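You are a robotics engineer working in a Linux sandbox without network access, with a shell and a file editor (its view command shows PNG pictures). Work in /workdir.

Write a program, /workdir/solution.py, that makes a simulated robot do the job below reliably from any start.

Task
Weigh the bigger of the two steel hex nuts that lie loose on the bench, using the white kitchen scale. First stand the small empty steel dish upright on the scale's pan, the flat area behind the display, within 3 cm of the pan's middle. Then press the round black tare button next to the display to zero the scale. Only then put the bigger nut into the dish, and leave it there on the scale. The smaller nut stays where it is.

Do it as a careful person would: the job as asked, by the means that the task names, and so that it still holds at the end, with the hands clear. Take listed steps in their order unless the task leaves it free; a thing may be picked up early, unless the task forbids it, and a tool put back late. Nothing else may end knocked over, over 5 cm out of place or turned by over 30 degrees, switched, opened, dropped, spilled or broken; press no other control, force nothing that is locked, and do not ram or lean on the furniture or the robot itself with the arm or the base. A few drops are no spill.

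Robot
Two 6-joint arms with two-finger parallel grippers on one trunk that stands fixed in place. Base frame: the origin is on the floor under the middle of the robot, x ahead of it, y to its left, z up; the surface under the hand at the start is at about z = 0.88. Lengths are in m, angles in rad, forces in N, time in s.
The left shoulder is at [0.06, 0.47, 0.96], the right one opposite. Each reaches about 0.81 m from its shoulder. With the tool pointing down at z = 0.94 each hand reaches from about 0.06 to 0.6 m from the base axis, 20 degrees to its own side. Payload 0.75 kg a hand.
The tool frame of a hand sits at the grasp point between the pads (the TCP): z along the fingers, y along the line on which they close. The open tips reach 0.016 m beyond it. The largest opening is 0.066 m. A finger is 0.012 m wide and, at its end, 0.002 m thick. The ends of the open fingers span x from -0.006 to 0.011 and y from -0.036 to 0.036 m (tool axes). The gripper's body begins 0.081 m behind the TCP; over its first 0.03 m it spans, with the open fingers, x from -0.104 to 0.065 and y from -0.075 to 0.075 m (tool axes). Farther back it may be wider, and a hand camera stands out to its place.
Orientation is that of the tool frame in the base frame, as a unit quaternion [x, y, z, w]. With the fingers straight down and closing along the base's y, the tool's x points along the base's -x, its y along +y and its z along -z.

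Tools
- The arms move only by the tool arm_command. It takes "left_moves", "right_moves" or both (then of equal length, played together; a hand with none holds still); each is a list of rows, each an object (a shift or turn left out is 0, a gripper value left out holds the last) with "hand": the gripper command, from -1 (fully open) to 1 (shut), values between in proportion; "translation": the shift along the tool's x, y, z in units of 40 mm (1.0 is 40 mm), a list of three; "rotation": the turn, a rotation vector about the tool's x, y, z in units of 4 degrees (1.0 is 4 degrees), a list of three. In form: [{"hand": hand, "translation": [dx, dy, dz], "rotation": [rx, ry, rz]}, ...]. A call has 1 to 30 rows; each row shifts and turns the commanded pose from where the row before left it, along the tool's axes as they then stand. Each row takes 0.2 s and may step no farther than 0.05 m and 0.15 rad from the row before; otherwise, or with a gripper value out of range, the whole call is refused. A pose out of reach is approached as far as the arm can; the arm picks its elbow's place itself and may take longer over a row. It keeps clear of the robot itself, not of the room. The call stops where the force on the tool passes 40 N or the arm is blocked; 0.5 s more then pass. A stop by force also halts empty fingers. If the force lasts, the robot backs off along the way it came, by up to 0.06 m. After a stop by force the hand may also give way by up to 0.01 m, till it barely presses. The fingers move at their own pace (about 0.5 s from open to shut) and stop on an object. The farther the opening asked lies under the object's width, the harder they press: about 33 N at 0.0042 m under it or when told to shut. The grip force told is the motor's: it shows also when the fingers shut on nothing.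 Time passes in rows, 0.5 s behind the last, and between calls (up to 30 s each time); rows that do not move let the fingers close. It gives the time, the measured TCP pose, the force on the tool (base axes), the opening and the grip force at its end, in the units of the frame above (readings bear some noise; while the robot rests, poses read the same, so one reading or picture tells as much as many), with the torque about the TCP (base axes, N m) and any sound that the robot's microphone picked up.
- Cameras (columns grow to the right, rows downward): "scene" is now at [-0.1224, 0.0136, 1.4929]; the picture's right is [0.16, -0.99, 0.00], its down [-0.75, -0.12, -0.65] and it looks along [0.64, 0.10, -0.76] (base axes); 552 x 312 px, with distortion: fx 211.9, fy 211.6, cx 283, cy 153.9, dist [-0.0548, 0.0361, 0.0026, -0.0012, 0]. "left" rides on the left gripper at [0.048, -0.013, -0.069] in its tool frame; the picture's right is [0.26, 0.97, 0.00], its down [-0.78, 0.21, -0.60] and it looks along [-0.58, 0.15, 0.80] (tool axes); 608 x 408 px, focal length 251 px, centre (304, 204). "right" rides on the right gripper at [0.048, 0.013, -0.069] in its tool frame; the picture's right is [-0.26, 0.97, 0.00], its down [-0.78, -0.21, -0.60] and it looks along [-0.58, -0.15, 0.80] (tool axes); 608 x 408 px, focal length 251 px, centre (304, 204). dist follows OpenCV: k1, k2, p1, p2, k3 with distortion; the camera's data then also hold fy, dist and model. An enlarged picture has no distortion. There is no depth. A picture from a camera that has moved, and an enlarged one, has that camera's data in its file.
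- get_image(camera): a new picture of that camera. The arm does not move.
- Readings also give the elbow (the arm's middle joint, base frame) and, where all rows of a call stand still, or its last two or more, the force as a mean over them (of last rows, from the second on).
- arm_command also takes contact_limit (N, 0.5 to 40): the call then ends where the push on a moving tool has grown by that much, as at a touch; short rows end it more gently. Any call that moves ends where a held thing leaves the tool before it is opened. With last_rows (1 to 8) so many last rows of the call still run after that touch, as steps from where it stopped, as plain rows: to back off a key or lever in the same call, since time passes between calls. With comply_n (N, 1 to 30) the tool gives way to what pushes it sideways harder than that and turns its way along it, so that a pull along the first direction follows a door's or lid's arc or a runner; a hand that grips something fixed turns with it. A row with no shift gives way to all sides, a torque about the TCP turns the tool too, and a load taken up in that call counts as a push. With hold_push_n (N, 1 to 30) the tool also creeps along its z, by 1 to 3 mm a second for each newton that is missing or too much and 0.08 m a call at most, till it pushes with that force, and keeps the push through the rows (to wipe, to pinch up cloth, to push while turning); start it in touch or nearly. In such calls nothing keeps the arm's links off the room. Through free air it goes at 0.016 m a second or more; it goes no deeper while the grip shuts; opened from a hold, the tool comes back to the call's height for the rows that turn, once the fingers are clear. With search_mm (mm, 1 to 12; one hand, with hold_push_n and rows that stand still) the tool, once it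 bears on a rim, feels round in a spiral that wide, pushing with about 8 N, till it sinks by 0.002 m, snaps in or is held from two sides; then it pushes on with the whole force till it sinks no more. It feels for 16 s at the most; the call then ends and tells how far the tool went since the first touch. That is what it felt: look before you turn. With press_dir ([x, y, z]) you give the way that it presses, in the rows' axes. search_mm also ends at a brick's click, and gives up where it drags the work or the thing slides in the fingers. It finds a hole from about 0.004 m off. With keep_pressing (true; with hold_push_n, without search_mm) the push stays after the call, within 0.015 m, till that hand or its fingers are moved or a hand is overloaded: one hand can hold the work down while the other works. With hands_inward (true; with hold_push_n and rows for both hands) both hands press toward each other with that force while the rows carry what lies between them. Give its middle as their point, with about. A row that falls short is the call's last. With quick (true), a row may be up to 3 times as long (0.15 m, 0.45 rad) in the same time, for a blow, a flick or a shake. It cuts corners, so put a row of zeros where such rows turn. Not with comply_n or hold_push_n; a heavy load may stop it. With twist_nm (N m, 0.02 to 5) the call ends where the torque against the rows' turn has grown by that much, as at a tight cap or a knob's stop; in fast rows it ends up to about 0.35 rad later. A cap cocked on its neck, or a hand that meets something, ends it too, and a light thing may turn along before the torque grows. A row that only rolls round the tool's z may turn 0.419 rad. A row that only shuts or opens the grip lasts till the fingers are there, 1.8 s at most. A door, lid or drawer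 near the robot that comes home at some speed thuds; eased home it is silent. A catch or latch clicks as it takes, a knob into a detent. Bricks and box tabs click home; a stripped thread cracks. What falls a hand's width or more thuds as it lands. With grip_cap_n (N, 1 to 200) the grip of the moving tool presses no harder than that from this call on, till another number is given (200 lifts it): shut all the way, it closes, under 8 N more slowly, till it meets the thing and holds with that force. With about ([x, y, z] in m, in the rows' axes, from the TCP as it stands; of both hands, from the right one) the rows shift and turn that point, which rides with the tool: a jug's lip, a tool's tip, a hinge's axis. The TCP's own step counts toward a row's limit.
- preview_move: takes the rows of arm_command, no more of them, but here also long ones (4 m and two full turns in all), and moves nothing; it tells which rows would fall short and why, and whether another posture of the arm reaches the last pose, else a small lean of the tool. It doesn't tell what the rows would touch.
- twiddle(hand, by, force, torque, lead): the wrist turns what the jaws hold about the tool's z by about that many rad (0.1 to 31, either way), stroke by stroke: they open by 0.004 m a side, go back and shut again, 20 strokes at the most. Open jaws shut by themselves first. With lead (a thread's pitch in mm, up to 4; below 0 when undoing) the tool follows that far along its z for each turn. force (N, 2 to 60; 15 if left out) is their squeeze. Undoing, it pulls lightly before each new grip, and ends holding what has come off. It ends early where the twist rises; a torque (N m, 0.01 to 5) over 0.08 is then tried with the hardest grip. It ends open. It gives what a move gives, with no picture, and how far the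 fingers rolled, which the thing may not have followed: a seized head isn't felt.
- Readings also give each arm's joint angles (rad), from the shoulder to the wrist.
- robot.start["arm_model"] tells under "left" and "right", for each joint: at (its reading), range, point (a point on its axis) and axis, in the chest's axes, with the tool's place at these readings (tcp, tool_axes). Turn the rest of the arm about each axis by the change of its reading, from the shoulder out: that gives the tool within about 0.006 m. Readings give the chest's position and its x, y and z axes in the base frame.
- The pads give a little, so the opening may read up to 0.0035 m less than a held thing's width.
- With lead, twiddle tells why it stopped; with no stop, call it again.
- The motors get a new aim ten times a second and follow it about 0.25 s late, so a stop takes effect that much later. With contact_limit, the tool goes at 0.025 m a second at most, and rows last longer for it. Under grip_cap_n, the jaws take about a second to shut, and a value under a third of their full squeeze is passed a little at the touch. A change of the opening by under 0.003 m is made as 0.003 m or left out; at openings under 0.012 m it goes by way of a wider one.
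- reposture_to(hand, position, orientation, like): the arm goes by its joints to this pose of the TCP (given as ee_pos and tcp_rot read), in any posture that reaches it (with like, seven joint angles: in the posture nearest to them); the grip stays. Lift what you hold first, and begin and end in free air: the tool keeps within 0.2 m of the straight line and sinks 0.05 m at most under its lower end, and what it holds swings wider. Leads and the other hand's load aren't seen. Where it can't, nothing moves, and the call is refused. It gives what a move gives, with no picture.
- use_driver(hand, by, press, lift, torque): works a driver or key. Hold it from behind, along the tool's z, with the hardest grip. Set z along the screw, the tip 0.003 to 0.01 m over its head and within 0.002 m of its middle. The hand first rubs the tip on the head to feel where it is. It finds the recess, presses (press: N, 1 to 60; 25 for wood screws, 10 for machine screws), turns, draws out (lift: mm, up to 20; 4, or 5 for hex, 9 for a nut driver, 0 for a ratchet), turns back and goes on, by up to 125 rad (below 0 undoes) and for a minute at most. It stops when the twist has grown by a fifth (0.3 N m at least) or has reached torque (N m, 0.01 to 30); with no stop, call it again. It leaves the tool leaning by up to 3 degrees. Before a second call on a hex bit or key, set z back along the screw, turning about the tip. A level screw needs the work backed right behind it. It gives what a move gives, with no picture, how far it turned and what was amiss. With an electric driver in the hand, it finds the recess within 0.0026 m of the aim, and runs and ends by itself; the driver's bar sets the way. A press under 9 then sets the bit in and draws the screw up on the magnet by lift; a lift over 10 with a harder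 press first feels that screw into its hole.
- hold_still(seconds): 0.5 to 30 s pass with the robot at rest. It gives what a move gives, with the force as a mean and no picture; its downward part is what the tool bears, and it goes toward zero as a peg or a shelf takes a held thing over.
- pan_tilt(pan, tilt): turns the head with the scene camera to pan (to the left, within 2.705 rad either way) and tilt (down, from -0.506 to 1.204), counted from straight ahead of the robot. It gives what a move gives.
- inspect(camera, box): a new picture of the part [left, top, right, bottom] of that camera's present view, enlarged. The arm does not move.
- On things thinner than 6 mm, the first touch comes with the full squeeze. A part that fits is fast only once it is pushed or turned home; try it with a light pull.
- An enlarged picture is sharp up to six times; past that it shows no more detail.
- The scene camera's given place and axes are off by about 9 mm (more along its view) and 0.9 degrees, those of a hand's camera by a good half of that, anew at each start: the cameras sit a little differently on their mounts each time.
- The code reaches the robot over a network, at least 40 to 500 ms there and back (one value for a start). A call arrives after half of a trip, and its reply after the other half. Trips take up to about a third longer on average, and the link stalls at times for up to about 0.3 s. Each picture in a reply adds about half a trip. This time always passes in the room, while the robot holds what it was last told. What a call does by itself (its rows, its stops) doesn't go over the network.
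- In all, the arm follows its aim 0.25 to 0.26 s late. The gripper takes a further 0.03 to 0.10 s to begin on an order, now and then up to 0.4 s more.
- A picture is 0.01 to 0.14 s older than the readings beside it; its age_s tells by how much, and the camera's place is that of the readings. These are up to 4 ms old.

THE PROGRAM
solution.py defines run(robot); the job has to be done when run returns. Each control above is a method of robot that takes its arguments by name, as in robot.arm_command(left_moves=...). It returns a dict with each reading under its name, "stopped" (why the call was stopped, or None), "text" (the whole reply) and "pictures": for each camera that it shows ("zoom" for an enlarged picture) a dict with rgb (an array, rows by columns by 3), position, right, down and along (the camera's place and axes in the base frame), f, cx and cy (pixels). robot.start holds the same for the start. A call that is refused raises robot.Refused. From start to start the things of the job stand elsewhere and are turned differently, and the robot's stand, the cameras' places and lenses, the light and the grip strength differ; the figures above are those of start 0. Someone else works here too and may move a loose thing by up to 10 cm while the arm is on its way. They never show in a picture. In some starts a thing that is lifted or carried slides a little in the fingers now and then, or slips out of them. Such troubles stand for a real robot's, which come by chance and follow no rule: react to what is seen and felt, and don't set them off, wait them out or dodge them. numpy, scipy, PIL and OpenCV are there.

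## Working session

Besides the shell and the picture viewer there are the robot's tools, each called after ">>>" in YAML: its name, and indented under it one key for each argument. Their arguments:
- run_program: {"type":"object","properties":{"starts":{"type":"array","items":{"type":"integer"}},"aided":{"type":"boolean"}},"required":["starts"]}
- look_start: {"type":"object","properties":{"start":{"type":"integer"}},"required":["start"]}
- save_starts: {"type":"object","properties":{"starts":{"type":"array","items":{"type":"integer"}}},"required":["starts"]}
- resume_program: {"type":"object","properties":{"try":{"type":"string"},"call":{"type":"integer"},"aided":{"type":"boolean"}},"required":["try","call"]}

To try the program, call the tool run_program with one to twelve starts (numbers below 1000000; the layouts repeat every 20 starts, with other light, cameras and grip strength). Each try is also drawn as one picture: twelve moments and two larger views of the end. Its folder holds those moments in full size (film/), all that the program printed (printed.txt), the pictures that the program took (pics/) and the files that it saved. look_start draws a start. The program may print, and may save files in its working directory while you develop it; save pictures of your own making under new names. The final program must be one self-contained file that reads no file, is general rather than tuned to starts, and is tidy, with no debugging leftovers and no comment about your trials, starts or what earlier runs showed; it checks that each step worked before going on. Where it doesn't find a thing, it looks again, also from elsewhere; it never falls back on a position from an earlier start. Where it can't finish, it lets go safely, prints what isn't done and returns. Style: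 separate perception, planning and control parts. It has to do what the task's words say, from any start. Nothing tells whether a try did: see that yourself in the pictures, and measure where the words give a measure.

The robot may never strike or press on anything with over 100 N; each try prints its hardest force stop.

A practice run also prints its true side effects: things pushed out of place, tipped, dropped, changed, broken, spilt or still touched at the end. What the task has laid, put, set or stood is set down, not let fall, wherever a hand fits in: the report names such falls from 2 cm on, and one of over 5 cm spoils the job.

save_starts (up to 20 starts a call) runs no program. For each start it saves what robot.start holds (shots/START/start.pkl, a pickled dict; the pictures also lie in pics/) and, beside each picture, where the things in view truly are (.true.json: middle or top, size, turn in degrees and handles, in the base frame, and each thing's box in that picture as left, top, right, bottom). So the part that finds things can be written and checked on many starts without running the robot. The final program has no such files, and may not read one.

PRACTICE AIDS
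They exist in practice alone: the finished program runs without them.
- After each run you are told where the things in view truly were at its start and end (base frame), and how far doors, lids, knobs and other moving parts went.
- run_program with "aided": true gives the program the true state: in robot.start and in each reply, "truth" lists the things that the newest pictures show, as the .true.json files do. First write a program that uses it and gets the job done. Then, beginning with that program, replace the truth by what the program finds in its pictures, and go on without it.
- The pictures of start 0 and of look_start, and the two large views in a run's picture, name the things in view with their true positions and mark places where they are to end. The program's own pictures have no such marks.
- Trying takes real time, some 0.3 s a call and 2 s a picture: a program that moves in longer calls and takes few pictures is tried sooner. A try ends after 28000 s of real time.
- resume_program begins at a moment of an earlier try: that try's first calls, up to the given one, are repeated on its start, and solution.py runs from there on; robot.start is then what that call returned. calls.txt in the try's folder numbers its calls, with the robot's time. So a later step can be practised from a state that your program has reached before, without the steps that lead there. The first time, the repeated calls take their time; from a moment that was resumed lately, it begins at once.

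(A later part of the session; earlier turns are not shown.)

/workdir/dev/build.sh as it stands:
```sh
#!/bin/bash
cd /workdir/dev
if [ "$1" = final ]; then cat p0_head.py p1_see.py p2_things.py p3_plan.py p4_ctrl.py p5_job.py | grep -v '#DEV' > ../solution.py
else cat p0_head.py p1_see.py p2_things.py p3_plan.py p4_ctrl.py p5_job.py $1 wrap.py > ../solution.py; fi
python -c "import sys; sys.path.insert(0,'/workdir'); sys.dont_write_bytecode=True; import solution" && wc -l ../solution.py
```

```bash
cd /workdir/dev && ./build.sh && wc -l ../solution.py && ls ../runs | tail -5
```

```text
1416 ../solution.py
1416 ../solution.py
015_start5
015_start6
015_start7
015_start8
015_start9
```

```bash
cd /workdir/dev && cat p0_head.py p1_see.py
```

```text
"""Weigh the bigger hex nut: dish onto the scale's pan, tare, nut into the dish.

The head camera finds the things and maps the bench's grain. Each hand camera is calibrated on
its own fingertips and located on that map, which corrects the arm's readings; the last
millimetres come from the outline of the thing itself. Lengths are in m, angles in rad.
"""
import math
from dataclasses import dataclass, replace

import cv2
import numpy as np
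from scipy.optimize import least_squares
from scipy.spatial.transform import Rotation

DEG = math.pi / 180
UP = np.array([0.0, 0.0, 1.0])
BENCH_Z = 0.88

# The scale's own frame lies in the middle of its top, x from the display towards the pan.
SCALE_HALF = np.array([0.110, 0.085])
SCALE_Z = BENCH_Z + 0.018
SCALE_PLATE = 0.004
PAN = np.array([0.018, 0.0, 0.0])
BUTTON = np.array([-0.086, -0.055, 0.003])
BUTTON_RADIUS = 0.009
DISPLAY = np.array([-0.085, 0.0, 0.0])
DISPLAY_HALF = np.array([0.012, 0.030])

DISH_RADIUS = 0.0477
DISH_HEIGHT = 0.036
DISH_WALL = 0.0015
DISH_FLOOR = 0.0035
DISH_SLOPE = 12.5 * DEG

# The hex nuts' widths across the flats.
BIG_WIDTH, SMALL_WIDTH = 0.0264, 0.0166

# The fingertips in the tool frame: far corner, width, and the run of the far edge.
TIP_Z = 0.015
TIP_X = 0.0005
TIP_WIDTH = 0.0105
TIP_MIDDLE = np.array([TIP_X + TIP_WIDTH / 2, 0.0, TIP_Z])
TIP_CORNER = np.array([TIP_X + TIP_WIDTH, 0.0, TIP_Z])
FINGER_EDGE = np.array([-0.3615, 0.1, -1.0])
MAX_OPENING = 0.066
EMPTY = 0.0006


class Trouble(Exception):
    """A step did not work; the job looks at the bench again and goes on from what it sees."""


# ==================================================================================== geometry

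def turn(vector):
    return Rotation.from_rotvec(np.asarray(vector, float)).as_matrix()


def rotation_vector(matrix):
    return Rotation.from_matrix(matrix).as_rotvec()


def unit(vectors):
    return vectors / np.linalg.norm(vectors, axis=-1, keepdims=True)


def heading(angle):
    return np.stack([np.cos(angle), np.sin(angle), np.zeros_like(angle)], -1)


def flat_distance(a, b):
    return float(np.linalg.norm((np.asarray(a) - b)[:2]))


@dataclass
class Pose:
    p: np.ndarray
    R: np.ndarray

    def __matmul__(self, other):
        if isinstance(other, Pose):
            return Pose(self @ other.p, self.R @ other.R)
        return np.asarray(other) @ self.R.T + self.p

    def inverse(self):
        return Pose(-self.R.T @ self.p, self.R.T)

    def nudged(self, change):
        """Shifted by change[:3] and turned about its own origin by change[3:], in outer axes."""
        return Pose(self.p + change[:3], turn(change[3:]) @ self.R)

    def shifted(self, shift):
        return Pose(self.p + shift, self.R)

    def lifted(self, height):
        return self.shifted(height * UP)

    def change_to(self, other):
        return np.r_[other.p - self.p, rotation_vector(other.R @ self.R.T)]


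def pose_of(change):
    return Pose(change[:3], turn(change[3:6]))


def upright(position, yaw=0.0):
    return Pose(np.array(position, float), turn(UP * yaw))


def yaw_of(pose):
    return math.atan2(pose.R[1, 0], pose.R[0, 0])


def lean_of(pose):
    return math.acos(min(pose.R[2, 2], 1.0))


def wrapped(angle):
    return (angle + math.pi) % (2 * math.pi) - math.pi


class Outline:
    """Points on a thing's edges with the edges' directions, so that outside lies to the right."""

    def __init__(self, points, tangents):
        self.points, self.tangents = np.asarray(points, float), np.asarray(tangents, float)

    def __add__(self, other):
        return Outline(np.vstack([self.points, other.points]),
                       np.vstack([self.tangents, other.tangents]))

    def __len__(self):
        return len(self.points)

    def placed(self, pose):
        return Outline(pose @ self.points, self.tangents @ pose.R.T)

    def flipped(self):
        return Outline(self.points, -self.tangents)

    @staticmethod
    def line(a, b, count, margin=0.0):
        along = np.linspace(margin, 1 - margin, count)[:, None]
        return Outline(a + along * (b - a), np.tile(unit(b - a), (count, 1)))

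    @staticmethod
    def circle(radius, count, centre=0.0):
        angles = np.arange(count) * 2 * math.pi / count
        return Outline(centre + radius * heading(angles), heading(angles + math.pi / 2))

    @staticmethod
    def polygon(corners, count, margin):
        sides = [Outline.line(a, b, count, margin)
                 for a, b in zip(corners, np.roll(corners, -1, 0))]
        return sum(sides[1:], sides[0])

    @staticmethod
    def rectangle(half, count, margin, centre=0.0):
        signs = np.array([[1, -1, 0], [1, 1, 0], [-1, 1, 0], [-1, -1, 0]])
        return Outline.polygon(centre + signs * np.r_[half, 0], count, margin)


@dataclass
class Grid:
    """A raster over the bench: rows run along x, columns along y."""
    origin: np.ndarray
    step: float
    shape: tuple

    @staticmethod
    def around(centre, half, step):
        half = np.broadcast_to(half, 2)
        return Grid(np.asarray(centre)[:2] - half, step, tuple((2 * half / step).astype(int) + 1))

    def with_step(self, step):
        return Grid(self.origin, step, tuple(int(n * self.step / step) for n in self.shape))

    def up_to(self, x, step):
        """The part that lies nearer than x, with another step."""
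        return Grid(self.origin, step, (int((x - self.origin[0]) / step), self.with_step(step).shape[1]))

    def pixels(self, points):
        return ((points[..., :2] - self.origin) / self.step)[..., ::-1]

    def place(self, cells, z):
        xy = self.origin + np.asarray(cells, float) * self.step
        return np.concatenate([xy, np.full(xy.shape[:-1] + (1,), z)], -1)

    def points(self, z):
        return self.place(np.moveaxis(np.indices(self.shape), 0, -1), z)


# ================================================================================== perception

def sample(image, pixels):
    pixels = np.clip(pixels, -1e4, 1e4).astype(np.float32)
    return cv2.remap(image, pixels[..., 0], pixels[..., 1], cv2.INTER_LINEAR,
                     borderMode=cv2.BORDER_REPLICATE)


def blur(image, sigma):
    return cv2.GaussianBlur(image, (0, 0), sigma)


def disc(radius):
    return cv2.getStructuringElement(cv2.MORPH_ELLIPSE, (2 * radius + 1,) * 2)


@dataclass
class View:
    """An undistorted picture and its camera; clear marks the pixels that nothing hides, and
    doubt is the covariance of the camera's pose."""
    rgb: np.ndarray
    pose: Pose
    f: float
    centre: np.ndarray
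    clear: np.ndarray
    doubt: np.ndarray = None

    @staticmethod
    def of(picture):
        axes = np.column_stack([picture[axis] for axis in ("right", "down", "along")])
        pose = Pose(np.array(picture["position"], float), Rotation.from_matrix(axes).as_matrix())
        rgb = blur(picture["rgb"].astype(np.float32), 0.6)
        centre = np.array([picture["cx"], picture["cy"]]) - 0.5
        return View(rgb, pose, picture["f"], centre, np.ones(rgb.shape[:2], np.float32))

    def project(self, points):
        local = (points - self.pose.p) @ self.pose.R
        return self.centre + self.f * local[..., :2] / np.maximum(local[..., 2:], 1e-4)

    def on_level(self, pixels, z):
        flat = (np.asarray(pixels) - self.centre) / self.f
        rays = np.concatenate([flat, np.ones_like(flat[..., :1])], -1) @ self.pose.R.T
        return self.pose.p + rays * (z - self.pose.p[2]) / rays[..., 2:]

    def shows(self, pixels):
        inside = np.all((pixels > 1) & (pixels < np.array(self.rgb.shape[1::-1]) - 2), -1)
        return inside & (sample(self.clear, pixels.reshape(-1, *pixels.shape[-2:])) > 0.99
                         ).reshape(inside.shape)

    def colours(self, points):
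        """The picture's colours at a raster of points in the room, and which of them it shows."""
        pixels = self.project(points)
        return sample(self.rgb, pixels), self.shows(pixels)

    def pixels_per_m(self, point):
        return self.f / ((point - self.pose.p) @ self.pose.R[:, 2])

    def without(self, *things):
        """The same view with what lies behind these things masked; each is given by points."""
        hidden = np.zeros(self.clear.shape, np.uint8)
        for points in things:
            hull = cv2.convexHull(np.clip(self.project(points), -1e4, 1e4).astype(np.int32))
            cv2.fillConvexPoly(hidden, hull, 1)
        return replace(self, clear=self.clear * (cv2.dilate(hidden, disc(4)) == 0))

    def without_dark(self):
        """The same view with the robot's own black parts masked."""
        level = self.rgb.max(2)
        dark = (level < 0.42 * np.percentile(level, 80)).astype(np.uint8)
        _, labels, stats, _ = cv2.connectedComponentsWithStats(dark)
        big = (stats[:, cv2.CC_STAT_AREA] > 0.02 * dark.size)[labels] & (dark > 0)
        hidden = cv2.dilate(big.astype(np.uint8), disc(3))
        return replace(self, clear=self.clear * (hidden == 0))


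def warmth(rgb):
    """About 0.7 on wood and near zero on steel and white, in any light."""
    return np.log((rgb[..., 0] + 4) / (rgb[..., 2] + 4))


def find_edges(view, outline, reach, signed):
    """The strongest edge within reach pixels of each outline point, across the outline.

    With signed, only edges count that are brighter in blue on the inside.
    Returns the edges' pixels, the outline's outward normals and the edges' contrasts.
    """
    pixels = view.project(outline.points)
    along = unit(view.project(outline.points + 1e-4 * outline.tangents) - pixels)
    normals = along[:, ::-1] * [-1, 1]
    offsets = np.arange(-reach - 1, reach + 1.01, 0.5)
    across = pixels[:, None] + offsets[:, None] * normals[:, None]
    profile = sum(sample(view.rgb, across + k * along[:, None]) for k in (-1, 0, 1)) / 3
    step = (profile[:, :-2] - profile[:, 2:]) / (profile[:, :-2] + profile[:, 2:] + 20).mean(
        -1, keepdims=True) * 2
    contrast = step[..., 2] if signed else np.linalg.norm(step, axis=-1) / math.sqrt(3)
    shown = view.shows(across)
    contrast = np.where(shown[:, :-2] & shown[:, 2:], contrast, 0)
    offsets = offsets[1:-1]
    best = 1 + np.argmax(contrast[:, 1:-1] * (1 - 0.3 * (offsets[1:-1] / reach) ** 2), 1)
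    before, peak, after = (contrast[np.arange(len(best)), best + k] for k in (-1, 0, 1))
    fine = np.clip(0.5 * (after - before) / np.maximum(2 * peak - before - after, 1e-6), -1, 1)
    found = pixels + (offsets[best] + 0.5 * fine)[:, None] * normals
    return found, normals, np.where(view.shows(pixels), np.maximum(peak, 1e-6), 0)


@dataclass
class Fit:
    """A fitted change with its covariance; shown is the share of the outline that is in view,
    and support the share of that which lies on edges."""
    change: np.ndarray
    covariance: np.ndarray
    shown: float
    support: float


def variances(spread):
    return np.diag(np.square(spread))


def fit_outline(model, covariance, reaches, signed=False, faintest=0.025):
    """Finds the change of a model's numbers that lays its outline on a picture's edges.

    model(change) gives the view and the outline; covariance says how far the numbers may be off.
    """
    spread = np.linalg.cholesky(covariance)
    scaled, identity = np.zeros(len(spread)), np.eye(len(spread))

    def misses(values):
        view, outline = model(spread @ values)
        return np.sum((view.project(outline.points) - found) * normals, 1)

    for reach in reaches:
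        found, normals, contrast = find_edges(*model(spread @ scaled), reach, signed)
        usable = contrast > faintest
        for tolerance in np.array([0.6, 0.3, 0.2]) * reach:
            miss = misses(scaled)
            slopes = np.column_stack([(misses(scaled + 0.01 * axis) - miss) / 0.01
                                      for axis in identity])
            weights = usable / (1 + (miss / tolerance) ** 2) ** 2 / max(tolerance, 1.0) ** 2
            left = np.linalg.inv(slopes.T @ (weights[:, None] * slopes) + identity)
            scaled = scaled - left @ (slopes.T @ (weights * miss) + scaled)
    on_edge = usable & (np.abs(misses(scaled)) < 0.5 * reaches[-1])
    shown = contrast > 0
    return Fit(spread @ scaled, spread @ left @ spread.T, shown.mean(),
               on_edge.sum() / max(shown.sum(), 1))


# ---------------------------------------------------------------- the fingers and the bench map

def finger_corners(opening):
    """For each finger: the tip's near corner, its far corner and a point up the far edge."""
    corners = []
    for side in (-1, 1):
        far = np.array([TIP_X, side * opening / 2, TIP_Z])
        corners.append((far + [TIP_WIDTH, 0, 0], far, far + 0.014 * FINGER_EDGE * [1, side, 1]))
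    return corners


def calibrate_on_fingers(view, opening):
    """The hand camera's true pose in the tool frame, or None; the view holds its nominal one."""
    (near_a, far_a, up_a), (near_b, far_b, up_b) = finger_corners(opening)
    fingers = [(Outline.line(near_a, far_a, 10, 0.2) + Outline.line(far_a, up_a, 14, 0.1)),
               (Outline.line(near_b, far_b, 10, 0.2) + Outline.line(far_b, up_b, 14, 0.1)).flipped()]
    dark = (1 - view.rgb.max(2) / (0.7 * np.percentile(view.rgb.max(2), 75))).clip(0, 0.5) * 2
    shifts = np.moveaxis(np.mgrid[-50:51, -50:51], 0, -1)
    corners = []
    for finger, far in zip(fingers, (far_a, far_b)):
        pixels = view.project(finger.points)
        normals = unit(view.project(finger.points + 1e-4 * finger.tangents) - pixels)[:, ::-1] * [-1, 1]
        score = sum(sample(dark, shifts + pixel + 3 * normal) - sample(dark, shifts + pixel - 3 * normal)
                    for pixel, normal in zip(pixels, normals))
        corners.append(view.project(far) + shifts.reshape(-1, 2)[np.argmax(blur(score, 1.5))])
    shift = least_squares(lambda s: (view.project(np.array([far_a, far_b]) - s) - corners).ravel(),
                          np.zeros(3), x_scale=0.01).x
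    rough = view.pose.shifted(shift)
    fit = fit_outline(lambda c: (replace(view, pose=rough.nudged(c)), fingers[0] + fingers[1]),
                      variances([0.003] * 3 + [0.6 * DEG] * 3), (5, 3, 2), signed=True, faintest=0.1)
    good = fit.support > 0.85 and np.linalg.norm(shift) < 0.03
    return rough.nudged(fit.change) if good else None


def top_down(views, grid, z):
    """The level z as seen from straight above, pieced together from views, and where it shows."""
    points = grid.points(z)
    image, shown = np.zeros(grid.shape + (3,), np.float32), np.zeros(grid.shape, bool)
    for view in views:
        colours, here = view.colours(points)
        new = here & ~shown
        if (here & shown).sum() > 200:
            colours = colours * np.median(image[here & shown] / (colours[here & shown] + 1e-3), 0)
        image[new] = colours[new]
        shown |= here
    return image, shown


def wooden(image, shown):
    warm = warmth(blur(image, 1.0))
    bright = image[..., 0] > 0.3 * np.percentile(image[shown][:, 0], 75)
    other = shown & ~((warm > 0.45 * np.percentile(warm[shown], 70)) & bright)
    return shown & (cv2.morphologyEx(other.astype(np.uint8), cv2.MORPH_OPEN, disc(2)) == 0)


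class BenchMap:
    """The knots and scratches of the bench, by which a hand camera finds its own pose."""
    PATCH, FEWEST = 9, 7

    def __init__(self, views, grid):
        self.grid = grid
        self.grain, self.usable = self._grain(views)

    def _grain(self, views):
        image, shown = top_down(views, self.grid, BENCH_Z)
        if shown.sum() < 1000:
            return np.zeros(self.grid.shape, np.float32), np.zeros(self.grid.shape, bool)
        wood = cv2.erode(wooden(image, shown).astype(np.uint8), disc(2)).astype(np.float32)
        level = np.log(image[..., 1] + 10) * wood
        fine, coarse = (blur(level, s) / (blur(wood, s) + 1e-4) for s in (1.0, 4.0))
        usable = cv2.erode(wood, disc(self.PATCH - 3), borderValue=0) > 0
        return (np.tanh((fine - coarse) / 0.08) * wood).astype(np.float32), usable

    def _matches(self, view, search):
        """Marks on the bench, and the pixels at which the view shows them."""
        grain, usable = self._grain([view])
        points = self.grid.points(BENCH_Z)
        near = np.linalg.norm(points - view.pose.p, axis=-1) < 2.2 * (view.pose.p[2] - BENCH_Z) + 0.03
        marks = np.where(usable & near & self.usable, cv2.cornerMinEigenVal(grain, 9), 0)
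        cells = np.argwhere((marks == cv2.dilate(marks, disc(6))) & (marks > 0))
        cells = cells[np.argsort(-marks[tuple(cells.T)])][:150]
        size, wide = self.PATCH, self.PATCH + search
        grain, known = np.pad(grain, size), np.pad(self.grain, wide)
        on_map, in_view = [], []
        for row, col in cells:
            score = cv2.matchTemplate(known[row:row + 2 * wide + 1, col:col + 2 * wide + 1],
                                      grain[row:row + 2 * size + 1, col:col + 2 * size + 1],
                                      cv2.TM_CCOEFF_NORMED)
            r, c = np.unravel_index(np.argmax(score), score.shape)
            if score[r, c] > 0.6 and 0 < r < 2 * search and 0 < c < 2 * search:
                fine = [0.5 * (s[2] - s[0]) / max(2 * s[1] - s[0] - s[2], 1e-6)
                        for s in (score[r - 1:r + 2, c], score[r, c - 1:c + 2])]
                on_map.append(np.array([row + r, col + c]) - search + fine)
                in_view.append((row, col))
        return (self.grid.place(np.reshape(on_map, (-1, 2)), BENCH_Z),
                view.project(self.grid.place(np.reshape(in_view, (-1, 2)), BENCH_Z)))

    def _consensus(self, view, points, pixels):
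        """Those of the matches that agree on one pose of the camera."""
        if len(points) < self.FEWEST:
            return points, pixels
        lens = np.array([[view.f, 0, view.centre[0]], [0, view.f, view.centre[1]], [0, 0, 1]])
        found, _, _, agree = cv2.solvePnPRansac(
            points, pixels, lens, None, iterationsCount=1500, reprojectionError=2.5,
            confidence=0.9999, flags=cv2.SOLVEPNP_AP3P)
        agree = agree.ravel() if found else []
        return points[agree], pixels[agree]

    def locate(self, view):
        """The view with its camera's pose corrected, or None if it shows too few known marks."""
        spread, guess, scaled = np.linalg.cholesky(view.doubt), view.pose, np.zeros(6)
        shift, tilt = np.sqrt(np.diag(view.doubt)).reshape(2, 3).max(1)
        first = 3.5 * (shift + tilt * (guess.p[2] - BENCH_Z)) / self.grid.step
        for search in (int(np.clip(first, 10, 36)), 8, 3):
            points, pixels = self._consensus(view, *self._matches(view, search))
            if len(points) < self.FEWEST:
                return None

            def misses(values):
                trial = replace(view, pose=guess.nudged(spread @ values))
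                return np.r_[(trial.project(points) - pixels).ravel() / 1.2, values]

            fit = least_squares(misses, scaled, loss="soft_l1", f_scale=1.5)
            scaled = fit.x
            view = replace(view, pose=guess.nudged(spread @ scaled))
        doubt = spread @ np.linalg.inv(fit.jac.T @ fit.jac) @ spread.T
        note('locate', len(points), (np.sqrt(np.diag(doubt)) * np.repeat([1000, 1 / DEG], 3)).round(1), scaled.round(1)) #DEV
        return replace(view, doubt=doubt) if np.abs(scaled).max() < 4 else None
```

```bash
cd /workdir/dev && cat p2_things.py
```

```text
# ------------------------------------------------------------------------------------- the scale

def scale_outline(scale, eye):
    """The scale's edges, display and button as seen from eye, with white on the inside."""
    edges = Outline.rectangle(SCALE_HALF, 24, 0.13)
    facing = np.sum(np.cross(edges.tangents, UP) * (scale.inverse() @ eye - edges.points), 1) > 0
    edges.points[facing, 2] -= SCALE_PLATE
    panel = (Outline.rectangle(DISPLAY_HALF, 6, 0.15, DISPLAY)
             + Outline.circle(BUTTON_RADIUS, 12, BUTTON * [1, 1, 0.6]))
    return (edges + panel.flipped()).placed(scale)


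def find_scale(views, area):
    """A rough pose of the white slab of the scale's size, or None."""
    grid = area.with_step(0.002)
    image, shown = top_down(views, grid, SCALE_Z)
    white = shown & (warmth(image) < 0.3) & (image[..., 2] > 0.72 * np.percentile(image[shown][:, 2], 97))
    white = cv2.morphologyEx(white.astype(np.uint8), cv2.MORPH_OPEN, disc(2))
    contours = cv2.findContours(white, cv2.RETR_EXTERNAL, cv2.CHAIN_APPROX_NONE)[0]
    for contour in sorted(contours, key=cv2.contourArea, reverse=True):
        corners = grid.place(cv2.boxPoints(cv2.minAreaRect(contour))[:, ::-1], SCALE_Z)
        short, long = sorted((corners[1] - corners[0], corners[2] - corners[1]), key=np.linalg.norm)
        if np.abs(np.linalg.norm([long, short], axis=1) - 2 * SCALE_HALF).max() > 0.03:
            continue
        button = Grid.around(BUTTON, 0.012, 0.002).points(0)
        return min((upright(corners.mean(0), math.atan2(way[1], way[0])) for way in (long, -long)),
                   key=lambda pose: sample(image[..., 2], grid.pixels(pose @ button)).min())
    return None


def fit_scale(view, scale, mount_spread):
    """The scale's pose refined on a view, and the camera's offset on its mount; or None."""
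    def changed(change):
        moved = upright(scale.p + [change[6], change[7], 0], yaw_of(scale) + change[8])
        return moved, pose_of(change)

    def model(change):
        moved, mount = changed(change)
        return replace(view, pose=view.pose @ mount), scale_outline(moved, view.pose.p)

    fit = fit_outline(model, variances(np.r_[mount_spread, 0.05, 0.05, 0.1]),
                      (14, 8, 4, 3, 2, 2), signed=True)
    note('fit_scale', round(fit.shown, 2), round(fit.support, 2)) #DEV
    return changed(fit.change) if fit.shown > 0.5 and fit.support > 0.6 else None


def locate_on_scale(view, scale):
    """The view with its camera's pose corrected by the scale's outline, or None if it isn't there."""
    outline = scale_outline(scale, view.pose.p)
    fit = fit_outline(lambda change: (replace(view, pose=view.pose.nudged(change)), outline),
                      view.doubt, (14, 8, 4, 3, 3), signed=True)
    note('on_scale', round(fit.shown, 2), round(fit.support, 2), (fit.change[:3] * 1000).round(1), (fit.change[3:] / DEG).round(2)) #DEV
    if fit.shown < 0.06 or fit.support < 0.6:
        return None
    return replace(view, pose=view.pose.nudged(fit.change), doubt=fit.covariance)


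def read_display(view, scale):
    """True if the display shows zero, False for another weight, None if it can't be read."""
    grid = Grid.around(DISPLAY, DISPLAY_HALF - 0.0005, 0.00025)
    colours, shown = view.colours(scale @ grid.points(0))
    if not shown.all():
        return None
    level = colours[::-1, ::-1, 1]
    ink = (level < 0.55 * np.median(level)).astype(np.uint8)
    _, labels, stats, _ = cv2.connectedComponentsWithStats(ink)
    glyphs = sorted((k for k in range(1, len(stats)) if stats[k, cv2.CC_STAT_AREA] > 60),
                    key=lambda k: stats[k, cv2.CC_STAT_LEFT])
    if len(glyphs) < 2:
        return None
    left, top, width, height, _ = stats[glyphs[0]]
    digit = labels[top:top + height, left:left + width] == glyphs[0]
    hollow = not digit[height // 3:2 * height // 3, width // 2].any()
    closed = digit[height // 2, :width // 2].any() and digit[height // 2, width // 2:].any()
    return bool(len(glyphs) == 2 and width < height and hollow and closed)


# ------------------------------------------------------------------------- the dish and the nuts

UPRIGHT = 4 * DEG


@dataclass(frozen=True)
class Shape:
    """A steel thing, in a frame that lies in the middle of its top."""
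    name: str
    radius: float
    height: float
    edges: Outline
    edge_width: float
    steel: np.ndarray
    yaws: tuple
    least_support: float

    def hull(self, pose):
        ring = Outline.circle(self.radius, 16).points
        return pose @ np.vstack([ring, ring - self.height * UP])


def hex_nut(name, width):
    """A nut whose y runs across two flats."""
    radius = width / math.sqrt(3)
    corners = radius * heading(np.arange(6) * 60 * DEG)
    edges = Outline.polygon(corners, 7, 0.16) + Outline.polygon(0.43 * corners, 3, 0.25)
    return Shape(name, radius, 0.5 * width, edges, 0.0, Outline.circle(0.37 * width, 18).points,
                 tuple(np.arange(6) * 10 * DEG), 0.75)


BIG_NUT = hex_nut("bigger nut", BIG_WIDTH)
NUT_ON_STEEL = replace(BIG_NUT, least_support=0.52)
SMALL_NUT = hex_nut("smaller nut", SMALL_WIDTH)
DISH = Shape("dish", DISH_RADIUS, DISH_HEIGHT, Outline.circle(DISH_RADIUS - DISH_WALL / 2, 96), 0.0024,
             Outline.circle(0.8 * DISH_RADIUS, 24).points, (0.0,), 0.66)


def edge_field(image, shown):
    """Edge directions as doubled angles, each with a length that saturates at 1."""
    level = np.log(image + 10)
    along_x, along_y = (cv2.Sobel(level, cv2.CV_32F, *order, scale=1 / 8)
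                        for order in ((0, 1), (1, 0)))
    xx, yy, xy = ((a * b).mean(2) for a, b in
                  ((along_x, along_x), (along_y, along_y), (along_x, along_y)))
    weight = cv2.erode(shown.astype(np.float32), disc(2)) / (xx + yy + 0.02 ** 2)
    return (xx - yy) * weight, 2 * xy * weight


def outline_scores(field, grid, points, tangents):
    """How well an outline lies on the field's edges, for each place of its middle."""
    cells = np.rint(points[:, :2] / grid.step).astype(int)
    size = np.abs(cells).max()
    across = 2 * np.arctan2(tangents[:, 1], tangents[:, 0]) + math.pi
    score = 0
    for part, weights in zip(field, (np.cos(across), np.sin(across))):
        kernel = np.zeros((2 * size + 1,) * 2, np.float32)
        np.add.at(kernel, tuple((cells + size).T), weights / len(cells))
        score = score + cv2.filter2D(part, -1, kernel, borderType=cv2.BORDER_CONSTANT)
    return score


def candidates(views, area, shape, poses):
    """Scores and poses for the places where the views show the shape in one of these poses.

    The poses are of equal height, and are shifted over the area at that height.
    """
    z, view = poses[0].p[2], views[0]
    grid = area.with_step(max(0.001, shape.radius / 30))
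    field = edge_field(*top_down(views, grid, z))
    scores = []
    for pose in poses:
        edges = shape.edges.placed(pose)
        points, ahead = (view.on_level(view.project(edges.points + step * edges.tangents), z)
                         for step in (0, 1e-4))
        scores.append(outline_scores(field, grid, points - pose.p, ahead - points))
    best, which = np.max(scores, 0), np.argmax(scores, 0)
    cells = np.argwhere((best == cv2.dilate(best, disc(8))) & (best > 0.2))
    return [(best[row, col], Pose(grid.place((row, col), z), poses[which[row, col]].R))
            for row, col in cells[np.argsort(-best[tuple(cells.T)])][:3]]


def fit_shape(view, shape, guesses, spread, reach, pivot=None):
    """The shape's pose in a view, or None if it is not within reach (m) of one of the guesses.

    spread says how far it may shift along and turn about the axes of pivot, or its own.
    """
    scale = view.pixels_per_m(guesses[0].p)
    first, last = max(reach * scale, 4), max(shape.edge_width * scale, 2)
    reaches = (first, max(first / 2, last + 1), last + 1, last + 1, last)
    best, support = None, shape.least_support
    for guess in guesses:
        axes = pivot or guess
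        local = axes.inverse() @ guess
        fit = fit_outline(lambda change: (view, shape.edges.placed(axes @ pose_of(change) @ local)),
                          variances(spread), reaches)
        pose = axes @ pose_of(fit.change) @ local
        colours, shown = view.colours((pose @ shape.steel)[None])
        steely = shown.any() and np.median(warmth(colours[shown])) < 0.33
        if len(guesses) == 1 or fit.support > support: note('fit', shape.name, round(fit.shown, 2), round(fit.support, 2), steely, (fit.change[:3] * 1000).round(1), (fit.change[3:] / DEG).round(1), draw=(view, shape.edges.placed(pose))) #DEV
        if steely and fit.shown > 0.2 and fit.support > support:
            best, support = pose, fit.support + 0.03
    return best


def refine(view, shape, rough, height_doubt):
    """A rough pose refined; a thing that leans may be higher, lower or lean otherwise."""
    if lean_of(rough) > UPRIGHT:
        spread, reach = [0.005, 0.005, 0.006, 5 * DEG, 5 * DEG, 10 * DEG], 0.004
    else:
        spread, reach = [0.003, 0.003, height_doubt, 0.3 * DEG, 0.3 * DEG, 10 * DEG], 0.003
    return fit_shape(view, shape, [rough], spread, reach)


def find_held_dish(view, tool, expected):
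    """The pose of the dish in the fingers, in which it may have slid down or swung; or None."""
    pads = tool @ upright(TIP_MIDDLE * [1, 1, 0.4])
    guesses = [pads @ pose_of(np.array([0, 0, slide, 0, swing * DEG, 0])) @ pads.inverse() @ expected
               for slide in (0, 0.005, 0.01) for swing in (0, -10, 10)]
    return fit_shape(view, DISH, guesses, [0.003, 0.001, 0.004, 3 * DEG, 6 * DEG, 3 * DEG], 0.004, pads)


def dish_floor(dish):
    """The pose of the bigger nut when it lies in the middle of the dish."""
    return upright(dish @ ((DISH_FLOOR + BIG_NUT.height - DISH_HEIGHT) * UP))


def find_near(view, shape, expected, reach):
    """The shape's pose in a close view, within reach (m) of where it is expected; or None."""
    area = Grid.around(expected.p, reach + shape.radius, 0.001)
    for rise in (0, 0.006, -0.006):
        poses = [expected.lifted(rise) @ upright([0, 0, 0], yaw) for yaw in shape.yaws]
        for _, rough in candidates([view], area, shape, poses):
            pose = refine(view, shape, rough, 0.003)
            if pose:
                return pose
    return None


def on_scale(point, scale):
    return bool(np.all(np.abs(scale.inverse() @ point)[:2] < SCALE_HALF))


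def likely_places(views, area, shape, scale):
    """Rough poses of the shape on the scale, on the bench or across the scale's edge, best first."""
    def search(region, base, leans):
        poses = [Pose(np.r_[scale.p[:2], base + shape.height], turn(lean) @ turn(UP * yaw))
                 for lean in leans for yaw in shape.yaws]
        return candidates(views, region, shape, poses)

    level, round_scale = [np.zeros(3)], Grid.around(scale.p, SCALE_HALF[0] + 2.2 * shape.radius, 0.001)
    found = [place for place in search(round_scale, SCALE_Z, level) if on_scale(place[1].p, scale)]
    found += [place for place in search(area, BENCH_Z, level) if not on_scale(place[1].p, scale)]
    if shape is DISH:
        leans = [lean * DEG * heading(way * 30 * DEG) for lean in (13, 19, 25) for way in range(12)]
        found += [(score - 0.1, pose) for score, pose in search(round_scale, BENCH_Z + 0.01, leans)]
    found.sort(key=lambda place: -place[0])
    note('likely', shape.name, [(round(float(s), 2), p.p.round(3)) for s, p in found[:3]]) #DEV
    return [pose for score, pose in found[:3] if score > 0.4]


@dataclass
class Layout:
    """Where the things were last seen; zero tells what the display showed."""
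    scale: Pose
    zero: bool
    dish: Pose
    nut: Pose
    small_nut: Pose

    @property
    def dish_offset(self):
        """How far the dish is from standing upright on the middle of the pan."""
        stands = lean_of(self.dish) < UPRIGHT and abs(self.dish.p[2] - DISH_HEIGHT - SCALE_Z) < 0.006
        return flat_distance(self.dish.p, self.scale @ PAN) if stands else math.inf

    @property
    def nut_in_dish(self):
        return flat_distance(self.nut.p, self.dish.p) < DISH_RADIUS - 0.01
```

```bash
cd /workdir/dev && cat p3_plan.py p4_ctrl.py
```

```text
# ==================================================================================== planning

MOST_STRETCH = 0.975


class Chain:
    """An arm's kinematics, from the model that the robot gives."""

    def __init__(self, model, chest):
        self.used = [k for k, axis in enumerate(model["axis"]) if np.any(axis)]
        self.rest, self.axes, points, self.limits = (
            np.array(model[key], float)[self.used] for key in ("at", "axis", "point", "range"))
        self.axes, self.points = unit(self.axes), points + chest
        self.tool = Pose(np.add(model["tcp"], chest),
                         Rotation.from_matrix(np.transpose(model["tool_axes"])).as_matrix())
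        self.shoulder, elbow, wrist = self.points[[1, 2, 4]]
        self.span = np.linalg.norm(elbow - self.shoulder) + np.linalg.norm(wrist - elbow)
        self.wrist = self.tool.inverse() @ wrist

    def forward(self, joints):
        """The tool's pose and its Jacobian."""
        frame, axes, points = Pose(np.zeros(3), np.eye(3)), [], []
        for axis, point, R in zip(self.axes, self.points, turn(self.axes * (joints - self.rest)[:, None])):
            axes.append(frame.R @ axis)
            points.append(frame @ point)
            frame = frame @ Pose(point - R @ point, R)
        pose = frame @ self.tool
        return pose, np.hstack([np.cross(axes, pose.p - points), axes]).T

    def solve(self, pose, joints):
        """The joint angles near these that bring the tool as close to the pose as can be."""
        for _ in range(40):
            reached, jacobian = self.forward(joints)
            miss = reached.change_to(pose)
            if np.abs(miss).max() < 1e-5:
                break
            step = np.linalg.solve(jacobian.T @ jacobian + 1e-4 * np.eye(6), jacobian.T @ miss)
            joints = joints + step / max(1, np.abs(step).max() / 0.4)
        return joints

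    def stretch(self, pose):
        """The wrist's distance from the shoulder, as a share of the most that the arm gives."""
        return np.linalg.norm(pose @ self.wrist - self.shoulder) / self.span

    def outreach(self, pose):
        return flat_distance(pose @ self.wrist, self.shoulder)

    def within_reach(self, pose):
        """The pose, drawn level towards the shoulder as far as the arm's length needs it."""
        while self.stretch(pose) > MOST_STRETCH:
            pose = pose.shifted(-0.003 * heading(self.bearing(pose.p)))
        return pose

    def bearing(self, point):
        return math.atan2(*(point - self.shoulder)[1::-1])

    def effort(self, pose):
        """How awkward a pose is for the arm: outstretched, or with the wrist turned far."""
        stretch = self.stretch(pose.lifted(0.05))
        twist = wrapped(facing(pose) - self.bearing(pose.p))
        if stretch > MOST_STRETCH or abs(twist) > 110 * DEG:
            return math.inf
        return (max(stretch - 0.9, 0) / 0.035) ** 2 + (twist / (70 * DEG)) ** 2


def tool_axes(pitch=0.0, roll=0.0):
    """Fingers down and closing along y, their tips swung along x by pitch and along y by roll."""
    return turn([roll, 0, 0]) @ turn([0, -pitch, 0]) @ np.diag([-1.0, 1.0, -1.0])


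def facing(tool):
    """The heading that the hand's camera looks towards."""
    return yaw_of(tool) + math.pi


def hold(finger_point, point, axes):
    """The tool's pose with these axes that has finger_point (in its own frame) at point."""
    return Pose(point - axes @ finger_point, axes)


PITCHES = np.array([0, 8, 16, 24, 32]) * DEG

# Ways to hold or touch each thing: the tool's poses in the thing's frame, each with its cost.
DISH_HOLDS = [(hold(TIP_MIDDLE, [0, -side * (DISH_RADIUS - DISH_WALL / 2 - 0.02 * math.tan(DISH_SLOPE)),
                                 -0.02], tool_axes(pitch, side * DISH_SLOPE)).shifted(
                                     [0.007 * math.tan(pitch), 0, 0]), (pitch / (20 * DEG)) ** 2)
              for side in (-1, 1) for pitch in PITCHES]
NUT_HOLDS = [(hold(TIP_CORNER, [-TIP_WIDTH / 2 + 0.005 * math.tan(pitch), 0, 0.0025 - BIG_NUT.height],
                   tool_axes(pitch)), (pitch / (20 * DEG)) ** 2) for pitch in PITCHES]
BUTTON_HOLDS = [(hold(TIP_CORNER, [-0.003, 0, 0], tool_axes(pitch)), (pitch / (20 * DEG)) ** 2)
                for pitch in PITCHES[1:]]


def hand_surface(opening):
    """Points on the wedge-shaped fingers, the camera and the gripper's body, in the tool frame."""
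    fingers = [[x, side * (opening / 2 + thick), TIP_Z - up]
               for side in (-1, 1) for up in np.linspace(0, 0.06, 9)
               for x in np.linspace(TIP_X - 0.36 * up, TIP_X + TIP_WIDTH + 0.3 * up, 3)
               for thick in (0, min(0.002 + 0.45 * up, 0.025))]
    camera = [[x, y, -0.054] for x in (0.035, 0.062) for y in (-0.025, 0, 0.025)]
    body = [[x, y, -0.081] for x in (-0.104, 0, 0.065) for y in (-0.075, 0, 0.075)]
    return np.array(fingers + camera + body)


@dataclass
class Obstacle:
    """A block with round corners under the pose of its top."""
    top: Pose
    half: np.ndarray
    radius: float

    def distance(self, points):
        local = self.top.inverse() @ points
        beside = np.linalg.norm(np.maximum(np.abs(local[:, :2]) - self.half, 0), axis=1)
        return np.maximum(beside - self.radius, local[:, 2]).min()


def obstacles(layout, but):
    """What the hand must keep off while it takes the shape but."""
    things = ((DISH, layout.dish), (BIG_NUT, layout.nut), (SMALL_NUT, layout.small_nut))
    blocks = [Obstacle(pose, np.zeros(2), shape.radius) for shape, pose in things
              if pose and shape is not but]
    target = layout.dish if but is DISH else layout.nut
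    if not on_scale(target.p, layout.scale):
        blocks.append(Obstacle(layout.scale.lifted(BUTTON[2]), SCALE_HALF, 0.0))
    return blocks


def spun(pose, count):
    return [pose @ upright([0, 0, 0], yaw) for yaw in np.arange(count) * 2 * math.pi / count]


@dataclass
class Plan:
    """The tool's pose in the thing's frame, and that frame where it is taken and put down."""
    cost: float
    grip: Pose
    source: Pose
    goal: Pose


def plan_transfer(effort, holds, sources, goals, opening, blocks):
    """The easiest way for this arm to take a thing in one of sources and put it in one of goals."""
    surface = hand_surface(opening)

    def crowding(tool):
        gap = min((block.distance(tool @ surface) for block in blocks), default=math.inf)
        return (max(0.014 - gap, 0) / 0.003) ** 2

    turns = wrapped(np.subtract.outer(*([yaw_of(pose) for pose in poses] for poses in (sources, goals))))
    turning = np.where(np.abs(turns) < 130 * DEG, (turns / (90 * DEG)) ** 2, math.inf)
    plans = []
    for grip, cost in holds:
        take = [effort(pose @ grip) + crowding(pose @ grip) for pose in sources]
        put = [effort(pose @ grip) for pose in goals]
        costs = cost + np.add.outer(take, put) + turning
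        source, goal = np.unravel_index(np.argmin(costs), costs.shape)
        plans.append(Plan(costs[source, goal], grip, sources[source], goals[goal]))
    return min(plans, key=lambda plan: plan.cost)


def detour(start, end, thing, gap=0.045):
    """The poses, none or one, by which the level way from start to end keeps a gap from thing."""
    if not thing:
        return []
    way, to_thing = ((pose.p - start.p) * [1, 1, 0] for pose in (end, thing))
    share = to_thing @ way / max(way @ way, 1e-9)
    aside = share * way - to_thing
    if not 0 < share < 1 or np.linalg.norm(aside) > gap:
        return []
    across = unit(np.cross(way, UP))
    return [start.shifted(to_thing + math.copysign(1.2 * gap, aside @ across) * across)]


def nearest_turn(pose, like, count):
    """Of a thing's count equal turns, the one that is most like this pose."""
    return min(spun(pose, count), key=lambda turned: abs(wrapped(yaw_of(turned) - yaw_of(like))))


# ===================================================================================== control

class Link:
    """The robot's controls, and its latest readings."""

    def __init__(self, robot):
        self.robot = robot
        self.readings = dict(robot.start)

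    def call(self, control, **arguments):
        try:
            reply = getattr(self.robot, control)(**arguments)
        except self.robot.Refused as refusal:
            raise Trouble(f"the robot refused {control}: {refusal}") from refusal
        self.readings.update(reply)
        return reply

    def picture(self, camera, box=None):
        if box is None:
            return self.call("get_image", camera=camera)["pictures"][camera]
        return self.call("inspect", camera=camera, box=[int(round(v)) for v in box])["pictures"]["zoom"]


class Arm:
    """One arm, moved in the bench's true frame, with its joints' friction made up for."""
    # How far each joint trails its command by friction, and how that and its sag under the
    # arm's weight grow for each metre that the wrist is out from the shoulder.
    FRICTION = np.array([0.14, 0.42, 0.48, 0.15, 0.27, 0.13]) * DEG
    FRICTION_GROWTH = np.array([0, 1.4, 0, 0, 0, 0]) * DEG
    SAG_GROWTH = np.array([0, -2.9, 1.0, 0, 0, 0]) * DEG
    ROW_SHIFT, ROW_TURN, MOST_ROWS = 0.04, 4 * DEG, 30

    def __init__(self, link, side):
        self.link, self.side = link, side
        self.chain = Chain(link.readings["arm_model"][side], link.readings["chest position"])
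        self.error = np.zeros(6)
        self.commanded = self.read_pose
        self.slack = np.zeros(6)

    def reading(self, name):
        return self.link.readings[f"{self.side}_{name}"]

    @property
    def read_pose(self):
        return Pose(np.array(self.reading("ee_pos"), float),
                    Rotation.from_quat(self.reading("tcp_rot")).as_matrix())

    @property
    def pose(self):
        return self.read_pose.nudged(self.error)

    @property
    def joints(self):
        return np.array(self.reading("joint angles"))[self.chain.used]

    @property
    def opening(self):
        return self.reading("width")

    def correct(self, true_pose):
        self.error = self.read_pose.change_to(true_pose)

    def as_read(self, true_pose):
        return true_pose.nudged(-self.error)

    def _lead(self, pose, slack):
        """How far the joints' commands must be ahead; slack tells which way each joint last went."""
        out = self.chain.outreach(pose)
        return out * self.SAG_GROWTH + slack * (self.FRICTION + out * self.FRICTION_GROWTH)

    def _commands(self, targets, step):
        """Commanded poses, a row apart, that take the arm straight from target to target."""
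        here = self.read_pose
        joints = self.chain.solve(here, self.joints)
        lag = self.chain.solve(self.commanded, joints) - joints - self._lead(here, self.slack)
        slack, commands = self.slack, []
        for target in map(self.as_read, targets):
            change = here.change_to(target)
            count = math.ceil(max(np.linalg.norm(change[:3]) / step,
                                  np.linalg.norm(change[3:]) / (3.3 * step), 1))
            for share in np.arange(1, count + 1) / count:
                pose = here.nudged(change * share)
                following = self.chain.solve(pose, joints)
                slack = np.clip(slack + (following - joints) / (0.08 * DEG), -1, 1)
                joints = following
                commands.append((self.chain.forward(joints + lag + self._lead(pose, slack))[0], slack))
            here = target
        return commands

    def _play(self, commands, opening=None, **options):
        """Sends commanded poses as rows; returns why the robot stopped, or None."""
        for first in range(0, len(commands), self.MOST_ROWS):
            rows = []
            for pose, self.slack in commands[first:first + self.MOST_ROWS]:
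                step, self.commanded = self.commanded.inverse() @ pose, pose
                rows.append({"translation": (step.p / self.ROW_SHIFT).round(5).tolist(),
                             "rotation": (rotation_vector(step.R) / self.ROW_TURN).round(5).tolist()})
            if opening is not None:
                rows[0]["hand"] = float(np.clip(1 - 2 * opening / MAX_OPENING, -1, 1))
            reply = self.link.call("arm_command", **{f"{self.side}_moves": rows}, **options)
            stopped = reply["stopped"] or next((key for key in reply if "out of reach" in key), None)
            if stopped or options:
                self.commanded = self.read_pose
                return stopped
        return None

    def effort(self, pose):
        return self.chain.effort(self.as_read(pose))

    def within_reach(self, pose):
        return self.chain.within_reach(self.as_read(pose)).nudged(self.error)

    def move(self, *targets, step=0.022, opening=None):
        commands = self._commands(targets, step)
        stopped = self._play(commands + commands[-1:], opening)
        note('move', self.side, targets[-1].p.round(4), 'miss', (targets[-1].change_to(self.pose) * np.repeat([1000, 1 / DEG], 3)).round(1), 'F', self.reading('force'), 'w', self.opening, round(self.chain.stretch(self.read_pose), 3), stopped) #DEV
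        if stopped:
            raise Trouble(f"the {self.side} arm was stopped ({stopped})")

    def settle(self, *targets):
        """Moves slowly, and corrects what the move left over."""
        self.move(*targets, step=0.008)
        for _ in range(2):
            if np.linalg.norm(self.pose.p - targets[-1].p) > 0.0015:
                self.move(targets[-1])

    def grip(self, opening):
        self._play([(self.commanded, self.slack)] * 2, opening)
        note('grip', opening, self.opening, self.reading('grasp_force')) #DEV

    def push_down(self, force):
        """Creeps straight down till it presses with that force."""
        before = self.pose #DEV
        stopped = self._play([(self.commanded, self.slack)] * 8, hold_push_n=force,
                             press_dir=(-UP @ self.commanded.R).round(4).tolist())
        note('push', force, (before.change_to(self.pose) * np.repeat([1000, 1 / DEG], 3)).round(1), self.pose.p.round(4), 'F', self.reading('force'), stopped) #DEV
        return stopped


class Hand(Arm):
    """An arm with its camera, which tells where the hand truly is."""

    def __init__(self, link, side):
        super().__init__(link, side)
        self.home = Pose(np.array([0.33, 0.34 if side == "left" else -0.34, BENCH_Z + 0.27]), tool_axes())
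        self.mount = self._calibrated(link.readings["pictures"][side])
        self.fixed_at, self.doubt = self.read_pose, variances([0.016] * 3 + [4 * DEG] * 3)
        self.sees_scale = False
        self.taken_at = None

    def _calibrated(self, picture):
        view = View.of(picture)
        return calibrate_on_fingers(replace(view, pose=self.read_pose.inverse() @ view.pose), self.opening)

    def _doubt(self):
        """The covariance of the believed pose, which grows with the way from the last fix."""
        change = self.fixed_at.change_to(self.read_pose)
        way = min(np.linalg.norm(change[:3]) / 0.5 + np.linalg.norm(change[3:]) / 2, 1.0)
        return self.doubt + variances(np.repeat([0.001 + 0.006 * way, (0.3 + 1.4 * way) * DEG], 3))

    def look(self, bench, scale, *hidden):
        """The hand's view; the bench's marks and the scale in it correct the believed pose.

        Each of hidden holds points on a thing that is in the way.
        """
        picture = self.link.picture(self.side)
        self.mount = self.mount or self._calibrated(picture)
        if not self.mount:
            raise Trouble(f"the {self.side} camera does not show the fingertips")
        view = replace(View.of(picture), pose=self.pose @ self.mount, doubt=self._doubt()).without_dark()
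        free = view.without(*hidden)
        on_bench = bench.locate(free)
        on_both = locate_on_scale(on_bench or free, scale)
        self.sees_scale = bool(on_both)
        fixed = on_both or on_bench
        if fixed:
            before = self.pose #DEV
            self.correct(fixed.pose @ self.mount.inverse())
            self.fixed_at, self.doubt = self.read_pose, fixed.doubt
            note('fix', (before.change_to(self.pose) * np.repeat([1000, 1 / DEG], 3)).round(1)) #DEV
        return replace(view, pose=self.pose @ self.mount)

    def take(self):
        self.grip(0.0)
        self.taken_at = self.pose

    def carry(self, grip, *places):
        """Takes the held thing in straight lines through these poses of it."""
        here, targets = self.pose @ grip.inverse(), []
        for place in places:
            change = here.change_to(place)
            count = math.ceil(np.linalg.norm(change[3:]) / (20 * DEG))
            targets += [here.nudged(change * k / count) @ grip for k in range(1, count)]
            targets.append(place @ grip)
            here = place
        self.move(*targets, step=0.015)

    def set_down(self):
        """Lowers the held thing the last millimetres till it rests, and lets go."""
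        self.push_down(2.5)
        self.grip(self.opening + (0.008 if self.opening > 0.015 else 0.018))
        note('released', self.pose.p.round(4)) #DEV
        self.taken_at = None

    def withdraw(self):
        """Puts back what the hand still holds; then rises and goes home."""
        if self.taken_at and self.opening > EMPTY:
            raised = self.within_reach(self.pose.lifted(0.012))
            above = self.within_reach(self.taken_at.lifted(raised.p[2] - self.taken_at.p[2]))
            self.move(raised, above, self.taken_at.lifted(0.003), step=0.01)
            self.set_down()
        self.taken_at = None
        if self.pose.p[2] < BENCH_Z + 0.1:
            self.move(*(self.within_reach(self.pose.lifted(rise)) for rise in (0.05, 0.09)),
                      step=0.012)
        if np.linalg.norm(self.pose.p - self.home.p) > 0.03:
            self.move(self.home, step=0.03, opening=MAX_OPENING)


class Head:
    """The scene camera, which looks at parts of the bench in enlarged pictures."""
    TILT = 0.9

    def __init__(self, link):
        self.link = link
        self.mount = pose_of(np.zeros(6))
        self.pan = self.whole = None

    def aim(self, pan):
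        if pan != self.pan:
            self.link.call("pan_tilt", pan=pan, tilt=self.TILT)
            self.pan, self.whole = pan, View.of(self.link.picture("scene"))

    def zoom(self, centre, half):
        corners = Grid.around(centre, half, 1.99 * half).points(centre[2]).reshape(-1, 3)
        pixels = replace(self.whole, pose=self.whole.pose @ self.mount).project(corners)
        size = np.array(self.whole.rgb.shape[1::-1])
        box = np.r_[np.clip(pixels.min(0), 0, size - 20), np.clip(pixels.max(0), 20, size)]
        view = View.of(self.link.picture("scene", box))
        return replace(view, pose=view.pose @ self.mount)
```

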